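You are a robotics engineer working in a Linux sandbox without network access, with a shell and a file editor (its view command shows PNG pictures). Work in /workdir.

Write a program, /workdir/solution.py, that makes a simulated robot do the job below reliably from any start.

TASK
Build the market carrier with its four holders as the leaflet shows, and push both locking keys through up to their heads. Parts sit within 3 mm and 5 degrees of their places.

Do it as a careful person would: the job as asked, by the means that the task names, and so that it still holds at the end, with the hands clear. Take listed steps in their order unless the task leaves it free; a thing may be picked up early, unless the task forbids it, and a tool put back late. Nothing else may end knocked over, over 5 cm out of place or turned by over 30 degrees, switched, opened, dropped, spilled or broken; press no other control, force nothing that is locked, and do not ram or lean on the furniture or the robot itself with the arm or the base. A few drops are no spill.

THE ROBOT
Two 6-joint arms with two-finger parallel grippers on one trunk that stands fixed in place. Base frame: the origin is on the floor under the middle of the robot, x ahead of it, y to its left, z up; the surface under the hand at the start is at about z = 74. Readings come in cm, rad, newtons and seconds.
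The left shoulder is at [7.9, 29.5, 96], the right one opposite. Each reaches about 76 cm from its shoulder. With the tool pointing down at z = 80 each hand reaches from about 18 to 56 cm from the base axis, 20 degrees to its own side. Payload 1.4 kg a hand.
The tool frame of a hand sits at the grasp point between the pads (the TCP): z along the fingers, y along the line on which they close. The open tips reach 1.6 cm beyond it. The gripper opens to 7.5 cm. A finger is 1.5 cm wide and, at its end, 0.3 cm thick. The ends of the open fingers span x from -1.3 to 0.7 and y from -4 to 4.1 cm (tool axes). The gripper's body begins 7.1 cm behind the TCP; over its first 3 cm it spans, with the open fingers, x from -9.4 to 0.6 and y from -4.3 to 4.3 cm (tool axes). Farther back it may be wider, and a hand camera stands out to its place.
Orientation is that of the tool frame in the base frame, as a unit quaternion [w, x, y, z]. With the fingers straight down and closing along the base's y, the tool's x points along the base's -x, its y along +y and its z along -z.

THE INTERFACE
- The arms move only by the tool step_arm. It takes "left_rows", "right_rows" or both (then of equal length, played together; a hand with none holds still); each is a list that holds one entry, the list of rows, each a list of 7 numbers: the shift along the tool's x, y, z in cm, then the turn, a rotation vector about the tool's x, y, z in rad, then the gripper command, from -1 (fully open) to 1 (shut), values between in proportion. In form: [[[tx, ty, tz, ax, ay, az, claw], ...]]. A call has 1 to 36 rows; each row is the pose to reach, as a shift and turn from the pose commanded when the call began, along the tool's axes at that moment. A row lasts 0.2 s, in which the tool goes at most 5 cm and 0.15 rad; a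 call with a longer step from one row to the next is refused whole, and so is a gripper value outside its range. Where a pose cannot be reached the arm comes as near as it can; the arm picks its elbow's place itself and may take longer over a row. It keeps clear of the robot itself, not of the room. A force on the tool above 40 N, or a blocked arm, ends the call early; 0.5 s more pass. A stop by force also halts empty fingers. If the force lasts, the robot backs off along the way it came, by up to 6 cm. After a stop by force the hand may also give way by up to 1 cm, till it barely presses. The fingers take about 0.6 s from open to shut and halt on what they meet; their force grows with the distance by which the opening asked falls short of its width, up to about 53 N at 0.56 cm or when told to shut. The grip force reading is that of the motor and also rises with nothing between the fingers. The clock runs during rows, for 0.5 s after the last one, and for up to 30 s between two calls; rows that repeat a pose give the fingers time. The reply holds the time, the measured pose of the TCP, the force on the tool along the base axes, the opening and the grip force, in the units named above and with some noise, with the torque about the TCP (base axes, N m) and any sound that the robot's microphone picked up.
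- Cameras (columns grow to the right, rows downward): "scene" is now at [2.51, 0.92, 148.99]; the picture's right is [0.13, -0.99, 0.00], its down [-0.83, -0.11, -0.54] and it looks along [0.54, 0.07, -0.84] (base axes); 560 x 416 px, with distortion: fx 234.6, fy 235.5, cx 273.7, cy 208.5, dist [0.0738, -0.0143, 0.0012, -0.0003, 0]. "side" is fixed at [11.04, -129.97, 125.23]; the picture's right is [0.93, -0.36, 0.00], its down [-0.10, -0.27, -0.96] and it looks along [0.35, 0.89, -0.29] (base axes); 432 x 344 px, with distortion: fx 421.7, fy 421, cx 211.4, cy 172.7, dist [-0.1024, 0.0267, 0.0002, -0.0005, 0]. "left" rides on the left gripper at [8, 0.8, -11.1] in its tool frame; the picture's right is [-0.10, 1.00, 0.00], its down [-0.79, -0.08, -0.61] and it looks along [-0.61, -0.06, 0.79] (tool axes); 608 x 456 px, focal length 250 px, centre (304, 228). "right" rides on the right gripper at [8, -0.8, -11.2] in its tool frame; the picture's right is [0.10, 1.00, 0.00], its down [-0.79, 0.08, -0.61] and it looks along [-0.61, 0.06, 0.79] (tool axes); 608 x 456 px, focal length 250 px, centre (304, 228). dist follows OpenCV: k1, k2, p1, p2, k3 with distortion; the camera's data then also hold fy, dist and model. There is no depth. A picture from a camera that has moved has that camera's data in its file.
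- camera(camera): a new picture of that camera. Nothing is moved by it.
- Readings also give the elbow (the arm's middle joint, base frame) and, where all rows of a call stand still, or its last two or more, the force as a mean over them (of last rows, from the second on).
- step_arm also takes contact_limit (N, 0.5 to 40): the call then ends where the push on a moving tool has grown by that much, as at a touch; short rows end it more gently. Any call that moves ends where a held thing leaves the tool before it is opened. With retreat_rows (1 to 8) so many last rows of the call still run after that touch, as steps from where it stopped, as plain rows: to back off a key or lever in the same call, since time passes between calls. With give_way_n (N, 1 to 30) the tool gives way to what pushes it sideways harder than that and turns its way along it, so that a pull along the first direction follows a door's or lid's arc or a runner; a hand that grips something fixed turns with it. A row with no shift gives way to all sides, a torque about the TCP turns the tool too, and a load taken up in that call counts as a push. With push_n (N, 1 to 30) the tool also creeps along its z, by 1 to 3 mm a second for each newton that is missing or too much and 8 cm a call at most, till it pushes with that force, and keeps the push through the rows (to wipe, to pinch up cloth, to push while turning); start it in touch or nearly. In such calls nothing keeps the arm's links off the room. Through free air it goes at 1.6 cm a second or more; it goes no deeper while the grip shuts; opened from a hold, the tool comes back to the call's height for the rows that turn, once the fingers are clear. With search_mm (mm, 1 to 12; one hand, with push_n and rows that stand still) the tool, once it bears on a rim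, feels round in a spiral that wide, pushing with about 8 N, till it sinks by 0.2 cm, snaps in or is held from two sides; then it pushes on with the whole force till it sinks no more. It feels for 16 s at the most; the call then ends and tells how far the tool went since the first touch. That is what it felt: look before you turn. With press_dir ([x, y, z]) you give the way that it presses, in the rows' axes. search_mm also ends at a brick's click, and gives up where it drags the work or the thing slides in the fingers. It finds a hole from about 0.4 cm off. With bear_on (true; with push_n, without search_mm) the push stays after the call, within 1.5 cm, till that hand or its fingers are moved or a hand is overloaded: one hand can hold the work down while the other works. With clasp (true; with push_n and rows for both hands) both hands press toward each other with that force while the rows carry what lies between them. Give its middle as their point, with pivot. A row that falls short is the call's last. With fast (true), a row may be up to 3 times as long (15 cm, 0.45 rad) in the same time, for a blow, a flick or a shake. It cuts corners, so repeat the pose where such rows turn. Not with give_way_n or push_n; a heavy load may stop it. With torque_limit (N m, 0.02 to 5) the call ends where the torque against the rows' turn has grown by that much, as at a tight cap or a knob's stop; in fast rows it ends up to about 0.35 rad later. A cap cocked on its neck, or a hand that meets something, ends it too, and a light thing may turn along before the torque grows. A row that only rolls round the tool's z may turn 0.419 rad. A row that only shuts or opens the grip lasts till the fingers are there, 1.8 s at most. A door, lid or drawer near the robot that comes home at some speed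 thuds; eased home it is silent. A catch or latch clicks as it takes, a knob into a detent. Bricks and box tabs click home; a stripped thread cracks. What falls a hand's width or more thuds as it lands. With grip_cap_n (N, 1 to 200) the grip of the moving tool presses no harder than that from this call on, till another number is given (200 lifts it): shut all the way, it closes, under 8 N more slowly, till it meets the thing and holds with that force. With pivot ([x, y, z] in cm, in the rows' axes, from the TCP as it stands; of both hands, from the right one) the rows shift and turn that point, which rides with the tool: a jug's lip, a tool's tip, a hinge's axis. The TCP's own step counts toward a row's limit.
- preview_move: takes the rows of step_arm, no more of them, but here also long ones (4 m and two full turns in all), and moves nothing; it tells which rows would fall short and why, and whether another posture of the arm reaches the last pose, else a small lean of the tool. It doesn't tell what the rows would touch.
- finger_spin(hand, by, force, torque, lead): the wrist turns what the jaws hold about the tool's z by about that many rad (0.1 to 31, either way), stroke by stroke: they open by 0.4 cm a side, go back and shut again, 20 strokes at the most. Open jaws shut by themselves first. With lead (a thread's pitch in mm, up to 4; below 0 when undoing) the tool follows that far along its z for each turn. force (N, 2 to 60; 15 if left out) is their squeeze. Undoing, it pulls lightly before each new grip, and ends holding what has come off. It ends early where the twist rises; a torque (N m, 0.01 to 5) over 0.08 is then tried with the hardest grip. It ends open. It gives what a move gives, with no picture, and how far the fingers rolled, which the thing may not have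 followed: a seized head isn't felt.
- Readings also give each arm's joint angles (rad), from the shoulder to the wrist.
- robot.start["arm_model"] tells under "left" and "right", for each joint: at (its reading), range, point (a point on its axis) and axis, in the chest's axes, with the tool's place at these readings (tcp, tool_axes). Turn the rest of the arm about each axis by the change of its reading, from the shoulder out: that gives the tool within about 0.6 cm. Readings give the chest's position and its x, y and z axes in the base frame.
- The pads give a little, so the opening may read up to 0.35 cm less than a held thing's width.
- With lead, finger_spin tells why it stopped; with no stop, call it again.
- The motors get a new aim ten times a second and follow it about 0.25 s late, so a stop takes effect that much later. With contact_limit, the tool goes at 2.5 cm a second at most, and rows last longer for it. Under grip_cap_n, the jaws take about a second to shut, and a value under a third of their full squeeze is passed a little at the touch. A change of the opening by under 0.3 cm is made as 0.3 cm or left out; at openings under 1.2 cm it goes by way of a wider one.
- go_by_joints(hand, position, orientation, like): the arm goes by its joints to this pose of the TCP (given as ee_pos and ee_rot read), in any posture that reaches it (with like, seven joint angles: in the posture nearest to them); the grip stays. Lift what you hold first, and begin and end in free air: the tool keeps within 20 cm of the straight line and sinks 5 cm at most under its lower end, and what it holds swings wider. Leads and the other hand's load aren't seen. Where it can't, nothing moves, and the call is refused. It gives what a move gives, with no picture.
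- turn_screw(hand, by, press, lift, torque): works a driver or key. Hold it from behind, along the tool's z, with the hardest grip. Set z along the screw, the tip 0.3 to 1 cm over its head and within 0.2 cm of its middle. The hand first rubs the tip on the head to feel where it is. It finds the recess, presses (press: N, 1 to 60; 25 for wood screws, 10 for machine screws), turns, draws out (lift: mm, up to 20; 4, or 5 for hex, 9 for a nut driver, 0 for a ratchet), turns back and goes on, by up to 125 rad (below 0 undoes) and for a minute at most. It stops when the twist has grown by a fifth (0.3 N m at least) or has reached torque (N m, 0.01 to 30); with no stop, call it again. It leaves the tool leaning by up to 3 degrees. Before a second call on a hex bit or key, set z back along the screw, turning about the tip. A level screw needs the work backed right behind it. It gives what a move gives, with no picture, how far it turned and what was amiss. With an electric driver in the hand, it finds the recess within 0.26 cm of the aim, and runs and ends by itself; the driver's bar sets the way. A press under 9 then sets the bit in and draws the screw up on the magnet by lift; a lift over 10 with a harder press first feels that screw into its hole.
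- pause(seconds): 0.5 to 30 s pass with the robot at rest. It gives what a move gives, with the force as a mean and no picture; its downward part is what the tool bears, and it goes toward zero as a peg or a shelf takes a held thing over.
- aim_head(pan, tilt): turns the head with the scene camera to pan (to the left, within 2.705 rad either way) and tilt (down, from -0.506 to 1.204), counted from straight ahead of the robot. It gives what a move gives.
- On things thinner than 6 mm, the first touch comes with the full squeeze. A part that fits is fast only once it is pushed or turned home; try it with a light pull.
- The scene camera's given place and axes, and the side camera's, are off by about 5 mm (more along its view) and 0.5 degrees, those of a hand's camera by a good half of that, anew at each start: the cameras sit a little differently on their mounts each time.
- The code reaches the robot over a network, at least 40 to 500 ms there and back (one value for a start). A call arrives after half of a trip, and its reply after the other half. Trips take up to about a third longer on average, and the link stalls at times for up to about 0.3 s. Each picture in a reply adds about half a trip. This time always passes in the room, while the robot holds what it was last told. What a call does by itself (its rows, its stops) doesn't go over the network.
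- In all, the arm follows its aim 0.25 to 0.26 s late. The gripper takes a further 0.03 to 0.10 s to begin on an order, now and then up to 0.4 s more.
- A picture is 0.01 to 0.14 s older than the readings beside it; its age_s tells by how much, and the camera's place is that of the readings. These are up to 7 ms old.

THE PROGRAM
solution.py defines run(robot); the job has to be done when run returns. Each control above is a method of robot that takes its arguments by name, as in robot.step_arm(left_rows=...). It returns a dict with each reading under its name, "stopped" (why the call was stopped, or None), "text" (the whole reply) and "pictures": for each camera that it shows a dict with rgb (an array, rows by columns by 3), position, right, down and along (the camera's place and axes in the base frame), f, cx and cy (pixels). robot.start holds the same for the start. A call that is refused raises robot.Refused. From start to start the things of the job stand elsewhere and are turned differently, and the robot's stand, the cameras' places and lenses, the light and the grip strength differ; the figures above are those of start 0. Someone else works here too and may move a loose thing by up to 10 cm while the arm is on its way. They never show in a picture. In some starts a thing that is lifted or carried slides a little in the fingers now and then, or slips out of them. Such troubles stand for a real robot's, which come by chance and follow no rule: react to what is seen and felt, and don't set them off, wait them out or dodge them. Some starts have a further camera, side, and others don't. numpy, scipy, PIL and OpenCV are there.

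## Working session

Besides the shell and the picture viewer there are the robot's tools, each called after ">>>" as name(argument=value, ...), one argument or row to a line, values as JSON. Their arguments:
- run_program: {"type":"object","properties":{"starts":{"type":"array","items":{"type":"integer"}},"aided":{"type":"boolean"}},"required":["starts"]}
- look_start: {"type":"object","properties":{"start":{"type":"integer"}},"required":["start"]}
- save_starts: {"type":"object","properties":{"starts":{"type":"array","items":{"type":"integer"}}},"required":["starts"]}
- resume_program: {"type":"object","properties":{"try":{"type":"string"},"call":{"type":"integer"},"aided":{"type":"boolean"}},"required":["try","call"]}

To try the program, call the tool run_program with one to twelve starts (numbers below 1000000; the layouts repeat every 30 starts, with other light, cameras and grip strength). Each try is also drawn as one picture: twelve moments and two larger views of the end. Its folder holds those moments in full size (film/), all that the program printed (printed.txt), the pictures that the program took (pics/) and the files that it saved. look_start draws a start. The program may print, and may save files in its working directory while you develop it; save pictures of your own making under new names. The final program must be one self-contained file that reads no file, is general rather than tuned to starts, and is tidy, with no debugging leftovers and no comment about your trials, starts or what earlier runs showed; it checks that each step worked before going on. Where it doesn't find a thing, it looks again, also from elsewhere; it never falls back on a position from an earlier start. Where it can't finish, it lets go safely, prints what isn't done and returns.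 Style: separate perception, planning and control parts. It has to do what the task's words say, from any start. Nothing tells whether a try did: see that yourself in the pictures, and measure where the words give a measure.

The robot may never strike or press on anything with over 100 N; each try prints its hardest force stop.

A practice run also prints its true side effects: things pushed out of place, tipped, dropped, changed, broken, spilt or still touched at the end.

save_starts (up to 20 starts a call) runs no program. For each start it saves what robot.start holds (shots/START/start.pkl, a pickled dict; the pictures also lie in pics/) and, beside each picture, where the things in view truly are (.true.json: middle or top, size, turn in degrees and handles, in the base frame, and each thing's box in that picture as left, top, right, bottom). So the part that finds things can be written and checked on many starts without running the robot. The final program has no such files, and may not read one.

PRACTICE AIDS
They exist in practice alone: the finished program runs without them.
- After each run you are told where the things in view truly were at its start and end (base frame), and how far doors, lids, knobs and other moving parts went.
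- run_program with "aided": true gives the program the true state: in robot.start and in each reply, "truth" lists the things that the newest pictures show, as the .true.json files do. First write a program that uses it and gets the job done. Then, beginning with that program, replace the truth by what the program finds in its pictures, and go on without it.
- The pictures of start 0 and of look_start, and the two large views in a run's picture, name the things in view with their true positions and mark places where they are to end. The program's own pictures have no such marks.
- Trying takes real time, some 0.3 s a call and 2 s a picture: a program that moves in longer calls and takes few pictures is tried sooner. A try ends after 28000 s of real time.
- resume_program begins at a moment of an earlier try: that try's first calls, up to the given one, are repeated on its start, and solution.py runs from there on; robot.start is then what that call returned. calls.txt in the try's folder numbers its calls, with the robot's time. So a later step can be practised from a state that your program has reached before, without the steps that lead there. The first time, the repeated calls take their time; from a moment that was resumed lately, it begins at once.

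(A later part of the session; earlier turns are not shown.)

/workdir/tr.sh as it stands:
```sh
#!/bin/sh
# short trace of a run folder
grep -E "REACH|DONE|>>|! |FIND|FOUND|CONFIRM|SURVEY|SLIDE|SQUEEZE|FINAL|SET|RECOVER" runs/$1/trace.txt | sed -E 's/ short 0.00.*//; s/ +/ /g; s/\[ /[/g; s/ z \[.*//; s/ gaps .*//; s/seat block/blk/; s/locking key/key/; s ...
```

>>> run_program(
  starts=[0,20,1,2,4,5,6,7,8,13,15,16],
  aided=true,
)

```text
start 0: the program ran to its end; ended at 2342 s after 1171 calls; force stops 0; side effects: none; picture: runs/025_start0/film.png
truly, at the start (base frame, cm): carrier floor middle [58.6, -2.7, 74.9], turned -90.0 degrees; long divider middle [55.4, -25.8, 77.4], turned -7.0 degrees; long divider middle [54.8, -30.0, 77.4], turned -7.0 degrees; long divider middle [54.3, -34.2, 77.4], turned -7.0 degrees; cross divider middle [53.7, -38.3, 77.0], turned -7.0 degrees; carrier upright middle [70.7, -43.1, 85.3], turned -15.0 degrees; locking key middle [35.8, -15.2, 74.9], turned 160.0 degrees; carrier upright middle [51.1, -50.9, 85.3], turned 61.0 degrees; locking key middle [35.5, 3.9, 74.9], turned 4.0 degrees; handle bar middle [41.7, -4.7, 74.8], turned -90.0 degrees; stall card middle [39.8, -30.2, 77.9], turned -97.0 degrees; seat block middle [38.0, 35.9, 75.6], turned -81.0 degrees; market holder middle [50.1, 31.7, 81.9], turned 19.0 degrees; seat block middle [45.4, 46.3, 75.6], turned 162.0 degrees; market holder middle [49.3, 18.3, 81.9], turned 3.0 degrees; seat block middle [37.1, 22.7, 75.6], turned 172.0 degrees
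truly, at the end (base frame, cm): carrier floor middle [46.3, -0.3, 74.9], turned -95.0 degrees; long divider middle [55.7, -1.2, 77.4], turned 85.0 degrees; long divider middle [37.0, 0.6, 77.4], turned 85.0 degrees; long divider middle [46.3, -0.3, 77.4], turned 85.0 degrees; cross divider middle [46.3, -0.3, 77.8], turned -5.0 degrees; carrier upright middle [45.2, -12.1, 85.8], turned 85.0 degrees; locking key middle [45.2, -11.7, 96.1], turned -95.0 degrees; carrier upright middle [47.5, 11.4, 85.8], turned 85.0 degrees; locking key middle [47.4, 11.1, 96.1], turned 85.0 degrees; handle bar middle [46.4, -0.4, 94.4], turned -95.0 degrees; stall card middle [46.4, -0.4, 96.7], turned -95.0 degrees; seat block middle [40.8, -5.4, 76.4], turned -96.0 degrees; market holder middle [51.7, 4.8, 83.7], turned -5.0 degrees; seat block middle [41.9, 5.7, 76.4], turned 84.0 degrees; market holder middle [50.6, -6.4, 83.7], turned -6.0 degrees; seat block middle [51.8, 4.8, 76.4], turned 85.0 degrees
Mishap: the seat block won't go into its seat
calls 1171 t 2342.2

start 20: the program ran to its end; ended at 2823 s after 1359 calls; force stops 0; side effects: none; picture: runs/025_start20/film.png
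truly, at the start (base frame, cm): carrier floor middle [55.7, 7.3, 74.9], turned -93.0 degrees; long divider middle [54.8, -14.3, 77.4], turned 0.0 degrees; long divider middle [54.8, -18.5, 77.4], turned 0.0 degrees; long divider middle [54.8, -22.7, 77.4], turned 0.0 degrees; cross divider middle [54.8, -26.9, 77.0], turned 0.0 degrees; carrier upright middle [69.2, -23.6, 85.3], turned -39.0 degrees; locking key middle [34.5, 12.0, 74.9], turned 119.0 degrees; carrier upright middle [72.4, -17.2, 85.3], turned 96.0 degrees; locking key middle [33.5, -14.1, 74.9], turned -117.0 degrees; handle bar middle [40.3, 7.8, 74.8], turned -88.0 degrees; stall card middle [40.0, -20.6, 77.9], turned -90.0 degrees; seat block middle [63.2, 38.8, 75.6], turned -174.0 degrees; market holder middle [49.4, 51.6, 81.9], turned -48.0 degrees; seat block middle [35.0, 50.3, 75.6], turned -103.0 degrees; market holder middle [52.8, 28.1, 81.9], turned -4.0 degrees; seat block middle [36.1, 39.0, 75.6], turned -70.0 degrees
truly, at the end (base frame, cm): carrier floor middle [45.8, 4.7, 74.9], turned -93.0 degrees; long divider middle [36.4, 5.1, 77.4], turned 87.0 degrees; long divider middle [55.2, 4.2, 77.4], turned 87.0 degrees; long divider middle [45.8, 4.7, 77.4], turned 87.0 degrees; cross divider middle [45.9, 4.7, 77.8], turned -3.0 degrees; carrier upright middle [45.2, -7.1, 85.8], turned 87.0 degrees; locking key middle [46.4, 16.2, 96.2], turned 87.0 degrees; carrier upright middle [46.4, 16.5, 85.8], turned 87.0 degrees; locking key middle [45.2, -6.8, 96.2], turned -93.0 degrees; handle bar middle [45.8, 4.7, 94.4], turned -93.0 degrees; stall card middle [41.5, 11.3, 80.8], turned 53.0 degrees; seat block middle [41.1, 10.5, 76.4], turned 87.0 degrees; market holder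 middle [40.5, -0.5, 83.7], turned 177.0 degrees; seat block middle [50.5, -1.1, 76.4], turned -93.0 degrees; market holder middle [50.4, -1.0, 83.7], turned -3.0 degrees; seat block middle [51.0, 10.1, 76.4], turned 87.0 degrees
Mishap: the left arm was stopped
Mishap: the upright won't go into its seat
Mishap: the stall card has not stayed in its seat
Mishap: no way to take a stall card
Mishap: no way to take a stall card
Mishap: no way to take a stall card
Mishap: no way to take a stall card
Mishap: no way to take a stall card
Mishap: no way to take a stall card
Mishap: no way to take a stall card
Mishap: no way to take a stall card
Not finished: no way to take a stall card. Still to be fitted: stall card.
calls 1359 t 2815.0

start 1: the program ran to its end; ended at 518 s after 245 calls; force stops 0; side effects: none; picture: runs/025_start1/film.png
truly, at the start (base frame, cm): carrier floor middle [51.7, 4.8, 74.9], turned -90.0 degrees; long divider middle [43.1, -15.4, 77.4], turned 0.0 degrees; long divider middle [43.1, -19.6, 77.4], turned 0.0 degrees; long divider middle [43.1, -23.8, 77.4], turned 0.0 degrees; cross divider middle [43.1, -28.0, 77.0], turned 0.0 degrees; carrier upright middle [61.2, -38.5, 85.3], turned -14.0 degrees; locking key middle [28.4, 15.2, 74.9], turned 33.0 degrees; carrier upright middle [53.8, -41.2, 85.3], turned 158.0 degrees; locking key middle [28.7, -1.5, 74.9], turned 10.0 degrees; handle bar middle [35.0, 7.1, 74.8], turned -88.0 degrees; stall card middle [28.3, -21.7, 77.9], turned -90.0 degrees; market holder middle [47.9, 41.3, 81.9], turned -2.0 degrees; seat block middle [38.4, 44.3, 75.6], turned 19.0 degrees; market holder middle [44.5, 26.4, 81.9], turned -18.0 degrees; seat block middle [36.4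, 52.9, 75.6], turned 40.0 degrees; market holder middle [57.5, 27.6, 81.9], turned -1.0 degrees
truly, at the end (base frame, cm): carrier floor middle [51.6, 4.8, 74.9], turned -90.0 degrees; long divider middle [43.1, -15.4, 77.4], turned 0.0 degrees; long divider middle [43.1, -19.6, 77.4], turned 0.0 degrees; long divider middle [43.1, -23.8, 77.4], turned 0.0 degrees; cross divider middle [43.1, -28.0, 77.0], turned 0.0 degrees; carrier upright middle [61.2, -38.5, 85.3], turned -14.0 degrees; locking key middle [28.4, 15.2, 74.9], turned 33.0 degrees; carrier upright middle [53.8, -41.2, 85.3], turned 158.0 degrees; locking key middle [28.7, -1.5, 74.9], turned 10.0 degrees; handle bar middle [35.0, 7.1, 74.8], turned -88.0 degrees; stall card middle [28.3, -21.7, 77.9], turned -90.0 degrees; seat block middle [46.6, -0.8, 76.4], turned -90.0 degrees; market holder middle [47.9, 41.3, 81.9], turned -2.0 degrees; seat block middle [61.4, -4.9, 77.4], turned 21.0 degrees; market holder middle [44.5, 26.4, 81.9], turned -18.0 degrees; seat block middle [56.6, -0.8, 76.4], turned -90.0 degrees
Mishap: the left arm was stopped
Mishap: a thing was not where it had been
Mishap: no way to take a seat block
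Mishap: no way to take a seat block
Mishap: no way to take a seat block
Mishap: no way to take a seat block
Mishap: no way to take a seat block
Mishap: no way to take a seat block
Mishap: no way to take a seat block
Mishap: no way to take a seat block
Mishap: no way to take a seat block
Not finished: no way to take a seat block. Still to be fitted: seat block, long divider, long divider, long divider, cross divider, holder, holder, holder, holder, upright, upright, handle bar, locking key, locking key, stall card.
calls 245 t 509.9

start 2: the program ran to its end; ended at 1946 s after 913 calls; force stops 0; side effects: none; picture: runs/025_start2/film.png
truly, at the start (base frame, cm): carrier floor middle [41.5, 7.9, 74.9], turned -93.0 degrees; long divider middle [37.8, -13.1, 77.4], turned 0.0 degrees; long divider middle [37.8, -17.3, 77.4], turned 0.0 degrees; long divider middle [37.8, -21.5, 77.4], turned 0.0 degrees; cross divider middle [37.8, -25.7, 77.0], turned 0.0 degrees; carrier upright middle [54.5, -29.1, 85.3], turned 101.0 degrees; locking key middle [19.0, 14.1, 74.9], turned -51.0 degrees; carrier upright middle [50.9, -40.3, 85.3], turned -132.0 degrees; locking key middle [19.3, 22.3, 74.9], turned 97.0 degrees; handle bar middle [25.6, 6.5, 74.8], turned -90.0 degrees; stall card middle [23.0, -19.4, 77.9], turned -90.0 degrees; seat block middle [69.3, 42.9, 75.6], turned -99.0 degrees; market holder middle [37.4, 44.7, 81.9], turned 11.0 degrees; seat block middle [26.5, 27.8, 75.6], turned -94.0 degrees; market holder middle [36.7, 29.1, 81.9], turned 0.0 degrees; seat block middle [25.5, 47.7, 75.6], turned 55.0 degrees
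truly, at the end (base frame, cm): carrier floor middle [41.4, 7.7, 74.9], turned -94.0 degrees; long divider middle [50.8, 6.9, 77.4], turned 85.0 degrees; long divider middle [41.4, 7.6, 77.4], turned 85.0 degrees; long divider middle [38.2, -35.6, 75.5], turned 0.0 degrees; cross divider middle [37.8, -25.7, 77.0], turned 0.0 degrees; carrier upright middle [54.5, -29.1, 85.3], turned 101.0 degrees; locking key middle [20.6, -44.1, 74.8], turned 90.0 degrees; carrier upright middle [50.9, -40.3, 85.4], turned -133.0 degrees; locking key middle [19.3, 22.3, 74.9], turned 97.0 degrees; handle bar middle [25.6, 6.5, 74.8], turned -90.0 degrees; stall card middle [23.0, -19.4, 77.9], turned -90.0 degrees; seat block middle [36.0, 2.5, 76.4], turned 86.0 degrees; market holder middle [36.4, 46.3, 81.9], turned 0.0 degrees; seat block middle [46.8, 12.9, 76.4], turned -95.0 degrees; market holder middle [36.7, 29.1, 81.9], turned 0.0 degrees; seat block middle [46.0, 1.7, 76.4], turned 85.0 degrees
Mishap: the seat block's seat is out of reach
Mishap: the right arm fell short
Mishap: the long divider was not where it had been
Mishap: no way to take a long divider
Mishap: no way to take a long divider
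Mishap: no way to take a long divider
Mishap: no way to take a long divider
Mishap: no way to take a long divider
Mishap: no way to take a long divider
Mishap: no way to take a long divider
Not finished: no way to take a long divider. Still to be fitted: long divider, cross divider, holder, holder, holder, holder, upright, upright, handle bar, locking key, locking key, stall card.
calls 913 t 1919.4

start 4: the program ran to its end; ended at 1110 s after 555 calls; force stops 0; side effects: none; picture: runs/025_start4/film.png
truly, at the start (base frame, cm): carrier floor middle [57.3, 2.4, 74.9], turned -84.0 degrees; long divider middle [54.4, -19.4, 77.4], turned -4.0 degrees; long divider middle [54.1, -23.6, 77.4], turned -4.0 degrees; long divider middle [53.8, -27.8, 77.4], turned -4.0 degrees; cross divider middle [53.5, -32.0, 77.0], turned -4.0 degrees; carrier upright middle [53.5, -44.0, 85.3], turned 98.0 degrees; locking key middle [32.8, -7.4, 74.9], turned 27.0 degrees; carrier upright middle [69.2, -17.8, 85.3], turned 177.0 degrees; locking key middle [33.9, 19.4, 74.9], turned 155.0 degrees; handle bar middle [39.7, 1.0, 74.8], turned -87.0 degrees; stall card middle [39.1, -24.6, 77.9], turned -94.0 degrees; seat block middle [35.4, 28.6, 75.6], turned -7.0 degrees; market holder middle [48.0, 38.3, 81.9], turned -7.0 degrees; seat block middle [37.6, 37.1, 75.6], turned -115.0 degrees; market holder middle [45.4, 24.8, 81.9], turned -17.0 degrees; seat block middle [62.8, 48.7, 75.6], turned -30.0 degrees
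truly, at the end (base frame, cm): carrier floor middle [48.6, 0.4, 74.9], turned -86.0 degrees; long divider middle [39.2, -0.3, 77.4], turned 94.0 degrees; long divider middle [48.6, 0.4, 77.4], turned 94.0 degrees; long divider middle [57.9, 1.1, 77.4], turned 94.0 degrees; cross divider middle [48.5, 0.4, 77.8], turned 4.0 degrees; carrier upright middle [53.5, -44.0, 85.3], turned 98.0 degrees; locking key middle [32.8, -7.4, 74.9], turned 27.0 degrees; carrier upright middle [69.2, -17.8, 85.3], turned 177.0 degrees; locking key middle [33.9, 19.4, 74.9], turned 155.0 degrees; handle bar middle [45.1, -49.6, 74.8], turned -179.0 degrees; stall card middle [39.1, -24.6, 77.9], turned -94.0 degrees; seat block middle [44.0, -5.5, 76.4], turned -86.0 degrees; market holder middle [53.9, -4.8, 83.7], turned 3.0 degrees; seat block middle [54.0, -4.8, 76.4], turned -86.0 degrees; market holder middle [53.0, 6.3, 83.7], turned 3.0 degrees; seat block middle [43.2, 5.6, 76.4], turned -86.0 degrees
Mishap: no way to take a holder
Mishap: no way to take a holder
Mishap: no way to take a holder
Mishap: no way to take a holder
Mishap: no way to take a holder
Mishap: no way to take a holder
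Mishap: no way to take a holder
Mishap: no way to take a holder
Mishap: no way to take a holder
Not finished: no way to take a holder. Still to be fitted: holder, upright, upright, handle bar, locking key, locking key, stall card.
calls 555 t 1102.8

start 5: the program ran to its end; ended at 1761 s after 979 calls; force stops 0; side effects: none; picture: runs/025_start5/film.png
truly, at the start (base frame, cm): carrier floor middle [45.9, 1.5, 74.9], turned -85.0 degrees; long divider middle [43.4, -17.9, 77.4], turned -4.0 degrees; long divider middle [43.2, -22.1, 77.4], turned -4.0 degrees; long divider middle [42.9, -26.3, 77.4], turned -4.0 degrees; cross divider middle [42.7, -30.5, 77.0], turned -4.0 degrees; carrier upright middle [45.5, -43.6, 85.3], turned -104.0 degrees; locking key middle [25.6, 9.5, 74.9], turned -90.0 degrees; carrier upright middle [39.1, -43.4, 85.3], turned -24.0 degrees; locking key middle [24.2, -0.5, 74.9], turned -128.0 degrees; handle bar middle [30.6, 1.5, 74.8], turned -90.0 degrees; stall card middle [28.2, -23.3, 77.9], turned -94.0 degrees; seat block middle [24.3, 36.2, 75.6], turned 156.0 degrees; market holder middle [36.1, 36.2, 81.9], turned 21.0 degrees; seat block middle [49.5, 37.7, 75.6], turned -92.0 degrees; market holder middle [39.5, 23.2, 81.9], turned -6.0 degrees; seat block middle [32.9, 48.0, 75.6], turned 29.0 degrees
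truly, at the end (base frame, cm): carrier floor middle [45.9, 1.5, 74.9], turned -85.0 degrees; long divider middle [55.2, 2.4, 77.4], turned 95.0 degrees; long divider middle [45.9, 1.6, 77.4], turned 95.0 degrees; long divider middle [36.5, 0.7, 77.4], turned 95.0 degrees; cross divider middle [45.9, 1.6, 77.8], turned 5.0 degrees; carrier upright middle [46.9, -10.2, 85.8], turned -85.0 degrees; locking key middle [44.8, 13.0, 96.1], turned 95.0 degrees; carrier upright middle [44.8, 13.3, 85.8], turned -85.0 degrees; locking key middle [46.9, -9.9, 96.2], turned -85.0 degrees; handle bar middle [45.8, 1.6, 94.4], turned -85.0 degrees; stall card middle [45.7, 1.6, 96.7], turned -85.0 degrees; seat block middle [40.4, 6.7, 76.4], turned 95.0 degrees; market holder middle [50.2, 7.4, 83.7], turned 5.0 degrees; seat block middle [41.4, -4.5, 76.4], turned -85.0 degrees; market holder middle [41.2, -4.4, 83.7], turned 5.0 degrees; seat block middle [50.3, 7.5, 76.4], turned -85.0 degrees
Mishap: the seat block has not stayed in its seat
calls 979 t 1761.3

start 6: the program ran to its end; ended at 2086 s after 980 calls; force stops 0; side effects: none; picture: runs/025_start6/film.png
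truly, at the start (base frame, cm): carrier floor middle [46.0, 1.5, 74.9], turned -90.0 degrees; long divider middle [43.0, -17.9, 77.4], turned -1.0 degrees; long divider middle [42.9, -22.1, 77.4], turned -1.0 degrees; long divider middle [42.9, -26.3, 77.4], turned -1.0 degrees; cross divider middle [42.8, -30.5, 77.0], turned -1.0 degrees; carrier upright middle [41.5, -46.3, 85.3], turned 114.0 degrees; locking key middle [24.4, 29.2, 74.9], turned -176.0 degrees; carrier upright middle [61.1, -29.9, 85.3], turned 13.0 degrees; locking key middle [25.0, -8.2, 74.9], turned 4.0 degrees; handle bar middle [30.7, 13.1, 74.8], turned -89.0 degrees; stall card middle [28.1, -24.0, 77.9], turned -91.0 degrees; seat block middle [32.5, 42.1, 75.6], turned -176.0 degrees; market holder middle [42.0, 38.9, 81.9], turned -12.0 degrees; seat block middle [33.3, 32.5, 75.6], turned -90.0 degrees; market holder middle [40.3, 22.6, 81.9], turned -9.0 degrees; seat block middle [40.2, 49.6, 75.6], turned -146.0 degrees
truly, at the end (base frame, cm): carrier floor middle [46.0, 1.5, 74.9], turned -90.0 degrees; long divider middle [55.4, 1.5, 77.4], turned 90.0 degrees; long divider middle [46.0, 1.4, 77.4], turned 90.0 degrees; long divider middle [36.6, 1.5, 77.4], turned 90.0 degrees; cross divider middle [45.9, 1.5, 77.8], turned 0.0 degrees; carrier upright middle [46.0, 13.3, 85.8], turned 90.0 degrees; locking key middle [46.0, -10.0, 96.2], turned -90.0 degrees; carrier upright middle [46.0, -10.3, 85.8], turned 90.0 degrees; locking key middle [46.0, 13.0, 96.2], turned 90.0 degrees; handle bar middle [45.9, 1.5, 94.4], turned -90.0 degrees; stall card middle [45.9, 1.5, 96.7], turned -90.0 degrees; seat block middle [51.0, 7.1, 76.4], turned 90.0 degrees; market holder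 middle [50.8, 7.0, 83.7], turned 0.0 degrees; seat block middle [41.0, -4.1, 76.4], turned 90.0 degrees; market holder middle [40.9, -3.9, 83.7], turned 0.0 degrees; seat block middle [41.0, 7.1, 76.4], turned -90.0 degrees
calls 980 t 2086.1

start 7: the program ran to its end; ended at 982 s after 496 calls; force stops 0; side effects: none; picture: runs/025_start7/film.png
truly, at the start (base frame, cm): carrier floor middle [56.0, 1.5, 74.9], turned -90.0 degrees; long divider middle [54.8, -19.3, 77.4], turned 0.0 degrees; long divider middle [54.8, -23.5, 77.4], turned 0.0 degrees; long divider middle [54.8, -27.7, 77.4], turned 0.0 degrees; cross divider middle [54.8, -31.9, 77.0], turned 0.0 degrees; carrier upright middle [55.8, -45.9, 74.7], turned 99.0 degrees; locking key middle [34.9, 9.7, 74.9], turned 167.0 degrees; carrier upright middle [73.8, -42.6, 74.7], turned 121.0 degrees; locking key middle [33.3, -6.3, 74.9], turned 145.0 degrees; handle bar middle [40.6, 1.5, 74.8], turned -90.0 degrees; stall card middle [39.9, -25.6, 77.9], turned -90.0 degrees; seat block middle [57.9, 47.0, 75.6], turned 139.0 degrees; market holder middle [46.2, 48.5, 81.9], turned 106.0 degrees; seat block middle [38.5, 32.2, 75.6], turned 144.0 degrees; market holder middle [52.1, 34.9, 81.9], turned 175.0 degrees; seat block middle [34.3, 42.5, 75.6], turned -152.0 degrees
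truly, at the end (base frame, cm): carrier floor middle [46.2, -0.6, 74.9], turned -93.0 degrees; long divider middle [55.5, -1.1, 77.4], turned 87.0 degrees; long divider middle [53.6, -23.1, 78.1], turned 3.0 degrees; long divider middle [46.2, -0.6, 77.4], turned 87.0 degrees; cross divider middle [54.7, -31.2, 77.0], turned 3.0 degrees; carrier upright middle [55.8, -45.9, 74.7], turned 99.0 degrees; locking key middle [38.6, -47.2, 74.9], turned 89.0 degrees; carrier upright middle [73.8, -42.6, 74.7], turned 121.0 degrees; locking key middle [33.0, -19.0, 74.9], turned 24.0 degrees; handle bar middle [32.7, -38.1, 74.8], turned 91.0 degrees; stall card middle [39.6, -25.7, 77.9], turned -87.0 degrees; seat block middle [41.5, 5.3, 76.4], turned 87.0 degrees; market holder middle [34.9, 21.9, 81.9], turned -4.0 degrees; seat block middle [50.8, -6.4, 76.4], turned 87.0 degrees; market holder middle [52.1, 34.9, 81.9], turned 175.0 degrees; seat block middle [40.9, -5.9, 76.4], turned 87.0 degrees
Mishap: the right arm was stopped
Mishap: no way to take a long divider
Mishap: no way to take a long divider
Mishap: no way to take a long divider
Mishap: no way to take a long divider
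Mishap: no way to take a long divider
Mishap: no way to take a long divider
Mishap: no way to take a long divider
Mishap: no way to take a long divider
Mishap: no way to take a long divider
Not finished: no way to take a long divider. Still to be fitted: long divider, cross divider, holder, holder, holder, holder, upright, upright, handle bar, locking key, locking key, stall card.
calls 496 t 957.3

start 8: the program did not end by itself; ended at 438 s after 164 calls; force stops 0; side effects: none; picture: runs/025_start8/film.png
truly, at the start (base frame, cm): carrier floor middle [52.9, 0.5, 74.9], turned -89.0 degrees; long divider middle [49.6, -18.2, 77.4], turned -1.0 degrees; long divider middle [49.5, -22.4, 77.4], turned -1.0 degrees; long divider middle [49.4, -26.6, 77.4], turned -1.0 degrees; cross divider middle [49.3, -30.9, 77.0], turned -1.0 degrees; carrier upright middle [63.7, -33.9, 85.3], turned 168.0 degrees; locking key middle [28.9, 22.8, 74.9], turned 112.0 degrees; carrier upright middle [37.8, -29.2, 78.6], turned 92.0 degrees; locking key middle [30.2, -7.1, 74.9], turned -122.0 degrees; handle bar middle [37.0, 1.2, 74.8], turned -84.0 degrees; stall card middle [34.6, -24.0, 77.9], turned -92.0 degrees; seat block middle [36.7, 23.0, 75.6], turned 77.0 degrees; market holder middle [50.1, 40.9, 81.9], turned 28.0 degrees; seat block middle [36.0, 48.7, 75.6], turned 8.0 degrees; market holder middle [46.1, 24.5, 81.9], turned 3.0 degrees; seat block middle [36.2, 36.1, 75.6], turned 20.0 degrees
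truly, at the end (base frame, cm): carrier floor middle [52.9, 0.5, 74.9], turned -89.0 degrees; long divider middle [49.6, -18.2, 77.4], turned -1.0 degrees; long divider middle [49.5, -22.4, 77.4], turned -1.0 degrees; long divider middle [49.4, -26.6, 77.4], turned -1.0 degrees; cross divider middle [49.3, -30.9, 77.0], turned -1.0 degrees; carrier upright middle [63.7, -33.9, 85.3], turned 168.0 degrees; locking key middle [28.9, 22.8, 74.9], turned 112.0 degrees; carrier upright middle [37.8, -29.2, 78.6], turned 92.0 degrees; locking key middle [30.2, -7.1, 74.9], turned -122.0 degrees; handle bar middle [45.8, -46.3, 74.8], turned -177.0 degrees; stall card middle [34.6, -24.0, 77.9], turned -92.0 degrees; seat block middle [36.7, 23.0, 75.6], turned 77.0 degrees; market holder middle [50.1, 40.9, 81.9], turned 28.0 degrees; seat block middle [36.0, 48.7, 75.6], turned 8.0 degrees; market holder middle [46.1, 24.5, 81.9], turned 3.0 degrees; seat block middle [36.2, 36.1, 75.6], turned 20.0 degrees

start 13: the program ran to its end; ended at 1581 s after 896 calls; force stops 0; side effects: none; picture: runs/025_start13/film.png
truly, at the start (base frame, cm): carrier floor middle [51.2, 1.5, 74.9], turned -92.0 degrees; long divider middle [45.1, -19.5, 77.4], turned -5.0 degrees; long divider middle [44.7, -23.7, 77.4], turned -5.0 degrees; long divider middle [44.3, -27.8, 77.4], turned -5.0 degrees; cross divider middle [43.9, -32.0, 77.0], turned -5.0 degrees; carrier upright middle [64.4, -41.2, 85.3], turned -46.0 degrees; locking key middle [29.2, -8.7, 74.9], turned -150.0 degrees; carrier upright middle [45.0, -45.2, 85.3], turned -27.0 degrees; locking key middle [29.9, 0.1, 74.9], turned 32.0 degrees; handle bar middle [35.6, 1.5, 74.8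], turned -90.0 degrees; stall card middle [29.7, -24.4, 77.9], turned -95.0 degrees; seat block middle [30.0, 20.0, 75.6], turned -177.0 degrees; market holder middle [46.6, 37.4, 81.9], turned -112.0 degrees; seat block middle [36.1, 49.4, 75.6], turned 119.0 degrees; market holder middle [45.7, 22.7, 81.9], turned -108.0 degrees; seat block middle [34.3, 37.7, 75.6], turned -154.0 degrees
truly, at the end (base frame, cm): carrier floor middle [46.2, -0.5, 74.9], turned -95.0 degrees; long divider middle [55.6, -1.4, 77.4], turned 85.0 degrees; long divider middle [46.2, -0.5, 77.4], turned 85.0 degrees; long divider middle [36.9, 0.4, 77.4], turned 85.0 degrees; cross divider middle [46.2, -0.5, 77.8], turned -5.0 degrees; carrier upright middle [45.1, -12.2, 85.8], turned 85.0 degrees; locking key middle [45.1, -11.9, 96.2], turned -95.0 degrees; carrier upright middle [47.2, 11.3, 85.8], turned 85.0 degrees; locking key middle [47.2, 11.0, 96.1], turned 85.0 degrees; handle bar middle [46.1, -0.4, 94.4], turned -95.0 degrees; stall card middle [46.2, -0.4, 96.7], turned -95.0 degrees; seat block middle [50.7, -6.5, 76.4], turned 84.0 degrees; market holder middle [50.5, -6.4, 83.7], turned 174.0 degrees; seat block middle [51.7, 4.6, 76.4], turned 84.0 degrees; market holder middle [40.7, -5.5, 83.7], turned 175.0 degrees; seat block middle [41.7, 5.5, 76.4], turned 85.0 degrees
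Mishap: the fingers missed the holder
calls 896 t 1580.8

start 15: the program ran to its end; ended at 1686 s after 922 calls; force stops 0; side effects: none; picture: runs/025_start15/film.png
truly, at the start (base frame, cm): carrier floor middle [50.0, 2.4, 74.9], turned -89.0 degrees; long divider middle [43.3, -22.4, 77.4], turned 2.0 degrees; long divider middle [43.5, -26.6, 77.4], turned 2.0 degrees; long divider middle [43.6, -30.8, 77.4], turned 2.0 degrees; cross divider middle [43.7, -35.0, 77.0], turned 2.0 degrees; carrier upright middle [28.4, -13.1, 85.3], turned -35.0 degrees; locking key middle [28.8, 18.9, 74.9], turned 112.0 degrees; carrier upright middle [65.6, -33.3, 85.3], turned -20.0 degrees; locking key middle [28.7, -5.1, 74.9], turned 75.0 degrees; handle bar middle [34.8, 1.4, 74.8], turned -87.0 degrees; stall card middle [28.7, -29.2, 77.9], turned -88.0 degrees; seat block middle [34.7, 27.4, 75.6], turned -89.0 degrees; market holder middle [48.0, 37.1, 81.9], turned 4.0 degrees; seat block middle [35.4, 50.0, 75.6], turned -87.0 degrees; market holder middle [47.2, 24.5, 81.9], turned -18.0 degrees; seat block middle [46.2, 49.2, 75.6], turned 111.0 degrees
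truly, at the end (base frame, cm): carrier floor middle [46.4, 0.7, 74.9], turned -91.0 degrees; long divider middle [55.8, 0.5, 77.4], turned 89.0 degrees; long divider middle [37.0, 1.0, 77.4], turned 89.0 degrees; long divider middle [46.4, 0.8, 77.4], turned 89.0 degrees; cross divider middle [46.4, 0.8, 77.8], turned -1.0 degrees; carrier upright middle [46.7, 12.5, 85.8], turned -91.0 degrees; locking key middle [46.7, 12.2, 96.1], turned 89.0 degrees; carrier upright middle [46.1, -11.1, 85.8], turned 89.0 degrees; locking key middle [46.1, -10.8, 96.1], turned -91.0 degrees; handle bar middle [46.4, 0.7, 94.4], turned -91.0 degrees; stall card middle [46.4, 0.7, 96.7], turned -91.0 degrees; seat block middle [41.5, 6.4, 76.4], turned -92.0 degrees; market holder middle [51.1, -4.9, 83.7], turned -2.0 degrees; seat block middle [41.2, -4.8, 76.4], turned 88.0 degrees; market holder middle [51.4, 6.2, 83.7], turned -2.0 degrees; seat block middle [51.5, 6.2, 76.4], turned 88.0 degrees
Mishap: a thing was not where it had been
calls 922 t 1686.2

start 16: the program ran to its end; ended at 1047 s after 504 calls; force stops 0; side effects: none; picture: runs/025_start16/film.png
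truly, at the start (base frame, cm): carrier floor middle [50.8, 5.8, 74.9], turned -90.0 degrees; long divider middle [43.4, -15.8, 77.4], turned 6.0 degrees; long divider middle [43.9, -20.0, 77.4], turned 6.0 degrees; long divider middle [44.3, -24.2, 77.4], turned 6.0 degrees; cross divider middle [44.8, -28.3, 77.0], turned 6.0 degrees; carrier upright middle [66.3, -3.7, 74.7], turned -62.0 degrees; locking key middle [36.3, 34.0, 74.9], turned 1.0 degrees; carrier upright middle [67.2, -21.3, 85.3], turned -36.0 degrees; locking key middle [29.0, 24.5, 74.9], turned -23.0 degrees; handle bar middle [33.8, 6.6, 74.8], turned -82.0 degrees; stall card middle [29.3, -23.7, 77.9], turned -84.0 degrees; seat block middle [38.6, 28.6, 75.6], turned 94.0 degrees; market holder middle [51.3, 42.4, 81.9], turned -8.0 degrees; seat block middle [39.3, 40.0, 75.6], turned -91.0 degrees; market holder middle [48.0, 27.3, 81.9], turned 2.0 degrees; seat block middle [33.0, 50.8, 75.6], turned 128.0 degrees
truly, at the end (base frame, cm): carrier floor middle [45.9, 4.5, 74.9], turned -89.0 degrees; long divider middle [55.3, 4.7, 77.4], turned -89.0 degrees; long divider middle [43.7, -20.0, 77.4], turned 6.0 degrees; long divider middle [45.9, 4.5, 77.4], turned 91.0 degrees; cross divider middle [44.8, -28.3, 77.0], turned 6.0 degrees; carrier upright middle [66.3, -3.7, 74.7], turned -62.0 degrees; locking key middle [36.3, 34.0, 74.9], turned 1.0 degrees; carrier upright middle [67.2, -21.3, 85.3], turned -36.0 degrees; locking key middle [29.0, 24.5, 74.9], turned -23.0 degrees; handle bar middle [28.0, 13.1, 75.8], turned -88.0 degrees; stall card middle [29.3, -23.7, 77.9], turned -84.0 degrees; seat block middle [40.8, 10.0, 76.4], turned 90.0 degrees; market holder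 middle [51.3, 42.4, 81.9], turned -8.0 degrees; seat block middle [41.0, -1.2, 76.4], turned -90.0 degrees; market holder middle [48.0, 27.3, 81.9], turned 2.0 degrees; seat block middle [50.8, 10.2, 76.4], turned 91.0 degrees
Mishap: the long divider's seat is out of reach
Mishap: the right arm was stopped
Mishap: no way to take a long divider
Mishap: no way to take a long divider
Mishap: no way to take a long divider
Mishap: no way to take a long divider
Mishap: no way to take a long divider
Mishap: no way to take a long divider
Mishap: no way to take a long divider
Mishap: no way to take a long divider
Mishap: no way to take a long divider
Not finished: no way to take a long divider. Still to be fitted: long divider, cross divider, holder, holder, holder, holder, upright, upright, handle bar, locking key, locking key, stall card.
calls 504 t 1005.4
```

```bash
cd /workdir; for s in 1 2 4 7; do echo "=== $s"; ./tr.sh 025_start$s 200 | grep -v -E "^(>> Mishap: no way|RECOVER)" | tail -32; done
```

```text
=== 1

SURVEY #41 missing [] off [] least seen [(7, 'g key'), (7, 'g key')]
#41 blk [35.1 52.7 76.8] left c3.46 w4.4 [0. 0. 2.4] ok1
#83 blk [30.5 32.1 76.9] left c2.60 w4.4 [0. 0. 2.1] ok1
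#118 blk [37.1 44.3 76.8] left c1.75 w4.4 [0. 0. 2.4]
 ! 139 stopped in row 4 (left hand): the held thing left the tool; the commanded pose is now the measured one {'heard': 'thud', 'stopped in row 4 (left hand)': 'the held thing left the tool; the comma
>> Mishap: the left arm was stopped
FIND #139 blk [47. -0.2 74. ]
 CONFIRM blk [61. -3.6 77.2] up-1.0 True
 FOUND [61. -3.6 77.2] up-1.0
#157 blk [58.4 44.8 76.7] left c6.37 w4.4 [0. 0. 2.1]
FIND #158 blk [61. -3.6 77.2]
 CONFIRM blk [60.9 -4.7 79. ] up-1.0 True
 FOUND [60.9 -4.7 79. ] up-1.0
>> Mishap: a thing was not where it had been
#173 blk [58.4 44.8 76.7] left c6.28 w4.4 [0. 0. 2.1] SET [37.2 48. 74. ] up1
#199 blk [36.6 48.3 77. ] left c1.57 w4.4 [0. 0. 2.4] ok1
>> Not finished: no way to take a blk. Still to be fitted: seat block, long, long divider, long divider, cross divider, holder, holder, holder, holder, upright, upright, handle bar, key, locking key, 
>> calls 245 t 509.9

=== 2

SURVEY #40 missing [] off [] least seen [(6, 'block'), (6, 'block')]
#40 key [18. 15. 76.2] right c5.89 w1.6 [-1. 0. 1.4] SET [27. -43.1 74. ] up1
FIND #72 key [27. -43.1 74. ]
 CONFIRM key [21.3 -44.8 74.8] up-0.0 True
 FOUND [21.3 -44.8 74.8] up-0.0
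#85 blk [24.7 48.1 77. ] left c1.83 w5.3 [0. 0. 2.4] ok1
#128 blk [26.3 27.8 76.9] left c1.68 w4.4 [0. 0. 2.1] ok1
#177 blk [68.5 43.3 76.5] left c3.92 w5.3 [0. 0. 2.1] SET [23.6 49.1 74. ] up1
#208 blk [24. 48.7 77.2] left c1.47 w4.4 [0. 0. 2.4] ok1
#247 holder [35.6 48.8 87.8] left c0.49 w0.7 [-4.2 0. 13.2] SET [36. 46.1 74. ] up1
#276 blk [22.3 38. 77.3] left c5.98 w4.4 [0. 0. 2.4] SET [23.8 46.1 74. ] up1
#306 blk [23.8 45.8 76.9] left c1.34 w4.4 [0. 0. 2.1]
>> Mishap: the blk's seat is out of reach
#349 blk [26. 45.5 76.9] left c3.50 w4.4 [0. 0. 2.1] ok1
#386 long [35.3 -13.3 79.1] right c1.00 w0.8 [-1.6 0. 3.7] ok6
#593 long [35.4 -17.5 79.2] right c0.77 w0.8 [-1.6 0. 3.7] ok3
#705 long [38.6 -21.7 79.2] right c0.74 w0.8 [1.6 0. 3.7]
 ! 862 None {'right hand out of reach, approached as far as the arm can': 'row 17 (row 17: the arm would meet the other arm; short by 0.7 cm and 0.017 rad)'}
 ! 863 None {'right hand out of reach, approached as far as the arm can': 'row 1 (row 1: the arm would meet the other arm; short by 0.6 cm and 0.017 rad)'}
>> Mishap: the right arm fell short
#883 long [37. -35.4 78.3] right c1.04 w0.8 [-1.6 0. 3.7]
FIND #891 long [38. -35.3 74. ]
 CONFIRM long [50.3 4.5 80.6] up-1.0 True
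 FOUND [50.3 4.5 80.6] up-1.0
>> Mishap: the long was not where it had been
>> Not finished: no way to take a long. Still to be fitted: long divider, cross divider, holder, holder, holder, holder, upright, upright, handle bar, key, locking key, stall card.
>> calls 913 t 1919.4

=== 4

SURVEY #41 missing [] off [] least seen [(6, 'block'), (7, 'block')]
#41 handle bar [39.7 -1.4 76.1] right c1.57 w3.4 [2. 0. 1.4] SET [45. -49.7 74. ] up1
SLIDE [47. 0.9 74. ]
#71 carrier floor [49.3 -4.6 76.7] right c0.47 w4.3 [-5.6 8.7 2. ]
#89 blk [36.8 37.5 76.8] left c1.93 w5.3 [0. 0. 2.4] ok1
#130 blk [52.5 49.5 77. ] left c1.74 w4.4 [0. 0. 2.4] ok1
#167 blk [34.6 28.8 77. ] left c1.70 w4.4 [0. 0. 2.4] ok1
#205 blk [62.5 48.2 76.8] left c1.89 w5.3 [0. 0. 2.4] ok1
#245 long [54.6 -27.9 79.3] right c0.71 w0.8 [-1.6 0. 3.7] SET [32. -24. 74.] up1
#272 long [32.5 -20.2 78.1] left c1.56 w0.8 [3. 0. 3.7] ok1
#310 long [51.7 -23.5 79.3] right c0.78 w0.8 [-1.6 0. 3.7] ok1
#347 long [52. -19.3 79.2] right c0.68 w0.8 [-1.6 0. 3.7] ok1
#388 cross [50.2 -31.8 78.5] right c1.02 w0.7 [2.6 0. 3. ] ok1
#427 holder [48.3 42.7 87.6] left c0.76 w0.7 [4.2 -0.7 13.2] ok1
#471 holder [46.4 28.9 87.6] left c0.57 w0.7 [4.2 -0.7 13.2] ok1
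#507 holder [63.4 32. 87.6] left c0.65 w0.7 [4.2 -0.7 13.2] ok1
>> Not finished: no way to take a holder. Still to be fitted: holder, upright, upright, handle bar, key, locking key, stall card.
>> calls 555 t 1102.8

=== 7

SURVEY #42 missing ['upright', 'upright', 'key', 'locking key'] off ['carrier upright 99.0', 'locking key 99.0', 'carrier upright 99.0', 'locking key 99.0'] least seen [(5, 'block'), (5, 'block')]
 CONFIRM upright [62.8 -42.7 74.7] up-0.0 True
 CONFIRM upright [45. -43. 74.7] up0.0 True
 CONFIRM key [35.5 9.6 74. ] up1.0 True
 CONFIRM key [33.8 -6.6 74. ] up1.0 True
#71 handle bar [40.8 1.2 76.2] right c1.38 w3.4 [0. 0. 1.3] SET [32.9 -38.2 74. ] up1
#100 key [36.3 8.8 76.8] right c0.86 w1.9 [-1. 0. 2.2] SET [38.8 -47.7 74. ] up1
#127 key [34.4 -7.3 76.7] right c0.95 w1.9 [-1. 0. 1.9] SET [32.9 -19.3 74. ] up1
SLIDE [45. -0.2 74. ]
#152 carrier floor [47.6 -4.6 76.7] right c0.38 w4.3 [-5.6 8.7 2. ]
#169 blk [38.3 31.7 76.8] left c1.84 w5.3 [0. 0. 2.4] ok1
#203 blk [35.4 24.1 77. ] left c1.74 w5.3 [0. 0. 2.4] ok1
#239 blk [34. 42.4 77. ] left c1.65 w4.4 [0. 0. 2.4] ok1
#281 holder [46.9 45.1 87.8] left c0.60 w0.7 [0. -3.5 13.2] SET [35.2 22. 74. ] up1
#309 blk [57.7 47.4 76.6] left c4.75 w4.4 [0. 0. 2.1] SET [34.2 41.3 74. ] up1
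#337 blk [33.8 41.3 76.9] left c1.05 w4.4 [0. 0. 2.1] ok1
#372 long [55.8 -19.3 79.1] right c1.05 w0.8 [1.6 0. 3.7] ok1
#413 long [52.7 -23.6 79.3] right c0.68 w0.8 [-1.6 0. 3.7]
 ! 429 stopped in row 6 (right hand): the held thing left the tool; the commanded pose is now the measured one {'stopped in row 6 (right hand)': 'the held thing left the tool; the commanded pose is no
>> Mishap: the right arm was stopped
FIND #429 long [54.3 -16. 74. ]
 CONFIRM long [53.9 -23.4 75.8] up1.0 False
 CONFIRM long [53.7 -23.5 80.6] up-1.0 True
 FOUND [53.7 -23.5 80.6] up-1.0
#451 long [52.4 -27.2 79.3] right c0.73 w0.8 [-1.6 0. 3.7] ok1
>> Not finished: no way to take a long. Still to be fitted: long divider, cross divider, holder, holder, holder, holder, upright, upright, handle bar, key, locking key, stall card.
>> calls 496 t 957.3
```

```bash
cd /workdir && for s in 8 16 20; do echo "=== $s"; ./tr.sh 025_start$s 200 | grep -v -E "^(>> Mishap: no way|RECOVER)" | tail -40; done; cat runs/025_start8/printed.txt | tail; tail -3 runs/025_start8/calls.txt | cut -c1-300
```

```text
=== 8

SURVEY #41 missing ['upright'] off ['carrier upright 27.3'] least seen [(6, 'g key'), (7, 'block')]
 CONFIRM upright [55. -10.8 76.5] up-0.0 False
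 CONFIRM upright [43.1 -12.7 76.3] up0.0 False
 CONFIRM upright [43.3 7.4 78.1] up0.0 False
 CONFIRM upright [43.2 5.9 78.1] up0.0 False
 CONFIRM upright [58.6 -54.6 76.3] up0.0 False
 CONFIRM upright [78.6 -55.5 76.3] up0.0 True
#94 handle bar [37. 0.7 76.2] right c1.31 w3.4 [0. 0. 1.3] SET [45.6 -46.6 74. ] up1
SLIDE [45. 0.1 74. ]
#122 carrier floor [44.4 -6. 76.7] right c0.32 w4.3 [-5.6 8.7 2. ]
FIND #124 upright [78.5 -55.5 76.3]

=== 16

SURVEY #40 missing ['upright', 'key'] off ['carrier upright 20.6', 'locking key 12.3'] least seen [(4, ' card'), (4, 'block')]
 CONFIRM upright [65.2 -14.8 74.7] up-0.0 True
 CONFIRM key [71.5 -49.2 77.6] up-1.0 True
#55 handle bar [34. 7. 76.2] left c1.12 w3.4 [0. 0. 1.3] SET [28.2 13. 74. ] up1
SLIDE [45. 4.1 74. ]
#84 carrier floor [42.4 0.9 76.5] left c0.30 w4.3 [-5.6 8.7 2. ]
#100 blk [40. 51.6 76.8] left c1.70 w5.3 [0. 0. 2.4] ok1
#144 blk [33. 50.9 77.2] left c1.61 w5.3 [0. 0. 2.4] ok1
#180 blk [39. 40.4 77. ] left c1.64 w5.3 [0. 0. 2.4]
FIND #198 key [71.6 -49.2 77.6]
 CONFIRM key [44.7 -6.8 77.7] up0.0 False
 CONFIRM key [46.1 -8.4 77.8] up0.0 False
 CONFIRM key [37. -7.4 77.6] up-1.0 False
 CONFIRM key [68.8 -49.3 74. ] up1.0 False
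 CONFIRM key [68.6 -48. 75.8] up-1.0 False
 CONFIRM key [71.9 -4.7 77.7] up0.0 True
 FOUND [71.9 -4.7 77.7] up0.0 ok1
#308 blk [38.3 28.8 77. ] left c1.78 w5.3 [0. 0. 2.4] ok1
#345 long [41.8 -15.9 79.5] left c3.85 w0.8 [1.6 0. 3.7]
>> Mishap: the long's seat is out of reach
#391 long [27.4 43. 78.1] left c1.20 w0.8 [-1.6 0. 3.7] ok1
#427 long [41.9 -20.2 79.2] right c0.81 w0.8 [-1.6 0. 3.7]
 ! 441 stopped in row 7 (right hand): the held thing left the tool; the commanded pose is now the measured one {'stopped in row 7 (right hand)': 'the held thing left the tool; the commanded pose is no
>> Mishap: the right arm was stopped
FIND #441 long [44.2 -19.9 74. ]
 CONFIRM long [43.5 -19.7 80.6] up-1.0 True
 FOUND [43.5 -19.7 80.6] up-1.0
#457 long [42.3 -24.3 79.3] right c0.81 w0.8 [-1.6 0. 3.7] ok1
>> Not finished: no way to take a long. Still to be fitted: long divider, cross divider, holder, holder, holder, holder, upright, upright, handle bar, key, locking key, stall card.
>> calls 504 t 1005.4

=== 20
#148 blk [36.1 38.9 76.9] left c1.43 w4.4 [0. 0. 2.1] ok1
#183 blk [43. 28.2 77. ] left c1.61 w4.4 [0. 0. 2.4] ok1
#219 holder [66.7 32.6 87.6] left c0.75 w0.7 [0. -3.5 13.2] SET [38.9 40.4 74. ] up1
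#250 blk [62.6 38.4 76.8] left c2.19 w4.4 [0. 0. 2.4] ok1
#289 long [45.3 -19. 79.3] right c2.53 w0.8 [-9. 0. 3.7] ok1
#329 long [52.7 -23.2 79.3] right c0.73 w0.8 [-1.6 0. 3.7] ok1
#369 long [52.6 -14.8 79.2] right c0.69 w0.8 [-1.6 0. 3.7] ok1
#414 cross [51.6 -27.4 78.5] right c0.97 w0.7 [2.6 0. 3. ] ok1
#450 holder [34.9 42. 87.6] left c0.65 w0.7 [4.2 -0.7 13.2]
 ! 466 stopped in row 5 (left hand): the held thing left the tool; the commanded pose is now the measured one {'stopped in row 5 (left hand)': 'the held thing left the tool; the commanded pose is now 
>> Mishap: the left arm was stopped
FIND #466 holder [43.5 39.4 74. ]
 CONFIRM holder [38.3 43.3 74. ] up1.0 True
 FOUND [38.3 43.3 74. ] up1.0
#482 holder [53.2 32. 87.6] left c0.57 w0.7 [4.2 -0.7 13.2] ok1
#520 holder [34.1 44.3 87.8] left c0.57 w0.7 [4.2 0. 13.2] ok1
#559 holder [51.3 48.1 87.6] left c0.47 w0.7 [0. 3.5 13.2] ok1
#594 holder [63.7 44.9 87.6] left c0.64 w0.7 [4.2 0. 13.2] SET [53.7 39.3 74. ] up1
#623 holder [53.6 43.7 87.7] left c0.56 w0.7 [4.2 0. 13.2] ok1
#658 upright [71.8 -17.8 93.8] right c1.42 w1.4 [0. 0. 20.]
>> Mishap: the upright won't go into its seat
#884 upright [34.6 33.3 92.2] left c1.12 w1.4 [0. 0. 17.8] ok1
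#921 upright [68.8 -23.7 86. ] right c1.19 w4.6 [0. 0. 12.] ok1
#967 handle bar [44.4 -45.2 75.7] right c2.32 w3.4 [-2. 0. 1.4] ok6
#1104 key [31.7 21.5 76.2] left c1.79 w1.6 [-1.4 0. 1.4] ok97.0]
SQUEEZE short 2.61
#1177 key [45.6 13.8 98. ] left c0.61 w3.4 [-0.3 0. 2.2] ok0.04
#1195 key [33.5 -13.1 76.4] left c1.95 w1.9 [-1. 0. 2.] ok97.1]
SQUEEZE short 2.46
#1233 key [44.8 -5.4 97.8] right c0.67 w3.4 [-0.3 0. 2. ] ok0.03
#1255 stall card [40. -21.9 78.7] right c1.14 w0.2 [0. 0. 2.8]
FIND #1314 stall card [45.9 4.2 94.2]
 CONFIRM stall card [77.5 -1.2 75.8] up1.0 False
 CONFIRM stall card [66.5 -49.5 74. ] up1.0 False
 CONFIRM stall card [77.6 -2.7 75.8] up1.0 True
 FOUND [77.6 -2.7 75.8] up1.0
>> Mishap: the stall card has not stayed in its seat
>> Not finished: no way to take a stall card. Still to be fitted: stall card.
>> calls 1359 t 2815.0

162 431.2 s camera
163 437.7 s step_arm
164 437.8 s camera
```

```bash
cd /workdir && ls runs/025_start8 | head -30; ls runs/025_start8/film runs/025_start8/pics | head -60; cat runs/025_start8/printed.txt; tail -5 runs/025_start8/trace.txt; cat off.py mont.py
```

```text
calls.txt
film
film.png
o002.jpg
o003.jpg
o004.jpg
o005.jpg
o006.jpg
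o007.jpg
o008.jpg
o009.jpg
o010.jpg
o011.jpg
o012.jpg
o013.jpg
o014.jpg
o015.jpg
o016.jpg
o017.jpg
o018.jpg
o019.jpg
o020.jpg
o021.jpg
o022.jpg
o023.jpg
o024.jpg
o025.jpg
o027.jpg
o029.jpg
o031.jpg
runs/025_start8/film:
00_0s.png
01_29s.png
02_55s.png
03_81s.png
04_126s.png
05_165s.png
06_205s.png
07_260s.png
08_289s.png
09_322s.png
10_367s.png
11_438s.png

runs/025_start8/pics:
000_left.json
000_left.png
000_right.json
000_right.png
000_scene.json
000_scene.png
000_side.json
000_side.png
007_scene.json
007_scene.png
010_left.json
010_left.png
012_left.json
012_left.png
015_left.json
015_left.png
019_left.json
019_left.png
022_left.json
022_left.png
024_left.json
024_left.png
027_left.json
027_left.png
030_left.json
030_left.png
034_right.json
034_right.png
037_right.json
037_right.png
040_right.json
040_right.png
042_right.json
042_right.png
045_right.json
045_right.png
047_right.json
047_right.png
050_right.json
050_right.png
052_right.json
052_right.png
055_scene.json
055_scene.png
057_right.json
    o53r 136/153 fl 136/153 #154
    o54r 269/316 fl 269/316 #156
    o55r 198/222 fl 198/222 #158
    o56r 310/338 fl 310/338 #160
    o57r 215/237 fl 215/237 #162
# offline: a Builder from a snapshot
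import sys,glob,pickle,importlib,cat
open('/workdir/lib.py','w').write(cat.source())
from lib import *
import lib
np.set_printoptions(suppress=True,linewidth=200,precision=2)
class R:
    class Refused(Exception): pass
    def __init__(s): s.start=pickle.load(open('/workdir/shots/2/start.pkl','rb'))
def load(run,n):
    d=pickle.load(open(glob.glob('/workdir/runs/%s*/s%04d.pkl'%(run,n))[0],'rb'))
    x=Builder(R()); sc=x.scene; th=lambda i:i if i is None or i in SIDE else sc.things[i]
    for h,a in x.arms.items():
        v=dict(d['arms'][h]); vars(a.friction).update(v.pop('fr')); vars(a).update(v); sc.arms[h].nominal_seat,sc.arms[h].errors=d['models'][h]
    sc.head,sc.covariance,sc.postures=d['head'],d['cov'],x.rig.postures()
    for t,(p,l) in zip(sc.things,d['things']): t.parent,t.local=th(p),l
    x.stock.table,x.stock.leaflet=d['table'],d['leaflet']; sc.furniture=[(LEAFLET,d['leaflet'],.3)]
    x.planner.room=surroundings(d['table'])+moved_boxes(d['leaflet'],LEAFLET.boxes); x.planner.unexplored=[]
    x.seats=leaflet_seats(np.sign(sc.pose(x.floor)[0,1]))
    for s,(t,short) in zip(x.seats,d['seats']): s.thing,s.short=th(t),short
    return x
def listing(x):
    for t in x.scene.known(): print(t.name,x.scene.pose(t)[:3,3].round(1),getattr(t.parent,'name',t.parent))
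import json,os
def pics_of(run):
    d=glob.glob('/workdir/runs/%s*'%run)[0]; L=pickle.load(open(d+'/log.pkl','rb'))
    ns=[int(l.split()[0]) for l in open(d+'/calls.txt') if l.split()[-1]=='camera']
    fs=[f for f in sorted(glob.glob(d+'/pics/*.png'),key=lambda f:int(os.path.basename(f).split('_')[0])) if not os.path.basename(f).startswith('000')]
    for n,f in zip(ns,fs):
        cam=f[:-4].split('_')[-1]; j=f[:-4]+'.json'
        if os.path.exists(j): data=json.load(open(j)); pics_of.last[cam]=data
        else: data=pics_of.last[cam]
        post={h:[(l[3],l[4],l[6]) for l in L if l[1]==h and l[0]<=n][-1] for h in SIDE}
        yield n,(lambda cam=cam,data=data,f=f,post=post:Picture(cam,dict(data,rgb=cv2.imread(f)[:,:,::-1]),post))
pics_of.last={}
def fresh(run,snapn):
    x=load(run,snapn); sc=x.scene
    for t in sc.things: t.local=t.parent=None
    for m in sc.arms.values(): m.errors[:]=0
    sc.head[:]=0; sc.covariance=np.diag(sc.SPREAD**2); sc.furniture=[]; x.stock.table=None
    return x
def overlay(sc,pic,s=1):
    im=cv2.resize(pic.rgb[:,:,::-1],None,fx=s,fy=s,interpolation=cv2.INTER_CUBIC); im=np.uint8(255*(im/255)**.75); scr=sc.screens(pic)
    for t in sc.known():
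        for u in sc.sight(pic,t,scr).traced(EYE)[0]: cv2.circle(im,tuple(np.int32(((u+.5)*s-.5)*16)),14,(0,255,0) if t in pic.fits else (255,0,255),-1,cv2.LINE_AA,4)
    return im
import sys,cv2,numpy as np
def mont(files,cols,crop=None,s=1,labels=None):
    ims=[]
    for i,f in enumerate(files):
        im=cv2.imread(f) if isinstance(f,str) else f
        if crop: im=im[crop[1]:crop[3],crop[0]:crop[2]]
        im=cv2.resize(im,None,fx=s,fy=s,interpolation=cv2.INTER_CUBIC if s>=1 else cv2.INTER_AREA)
        if labels: cv2.putText(im,str(labels[i]),(5,18),0,0.6,(0,255,255),2)
        ims.append(im)
    h=max(i.shape[0] for i in ims); w=max(i.shape[1] for i in ims)
    ims=[cv2.copyMakeBorder(i,0,h-i.shape[0],0,w-i.shape[1],0) for i in ims]
    while len(ims)%cols: ims.append(np.zeros_like(ims[0]))
    return np.vstack([np.hstack(ims[i:i+cols]) for i in range(0,len(ims),cols)])
```

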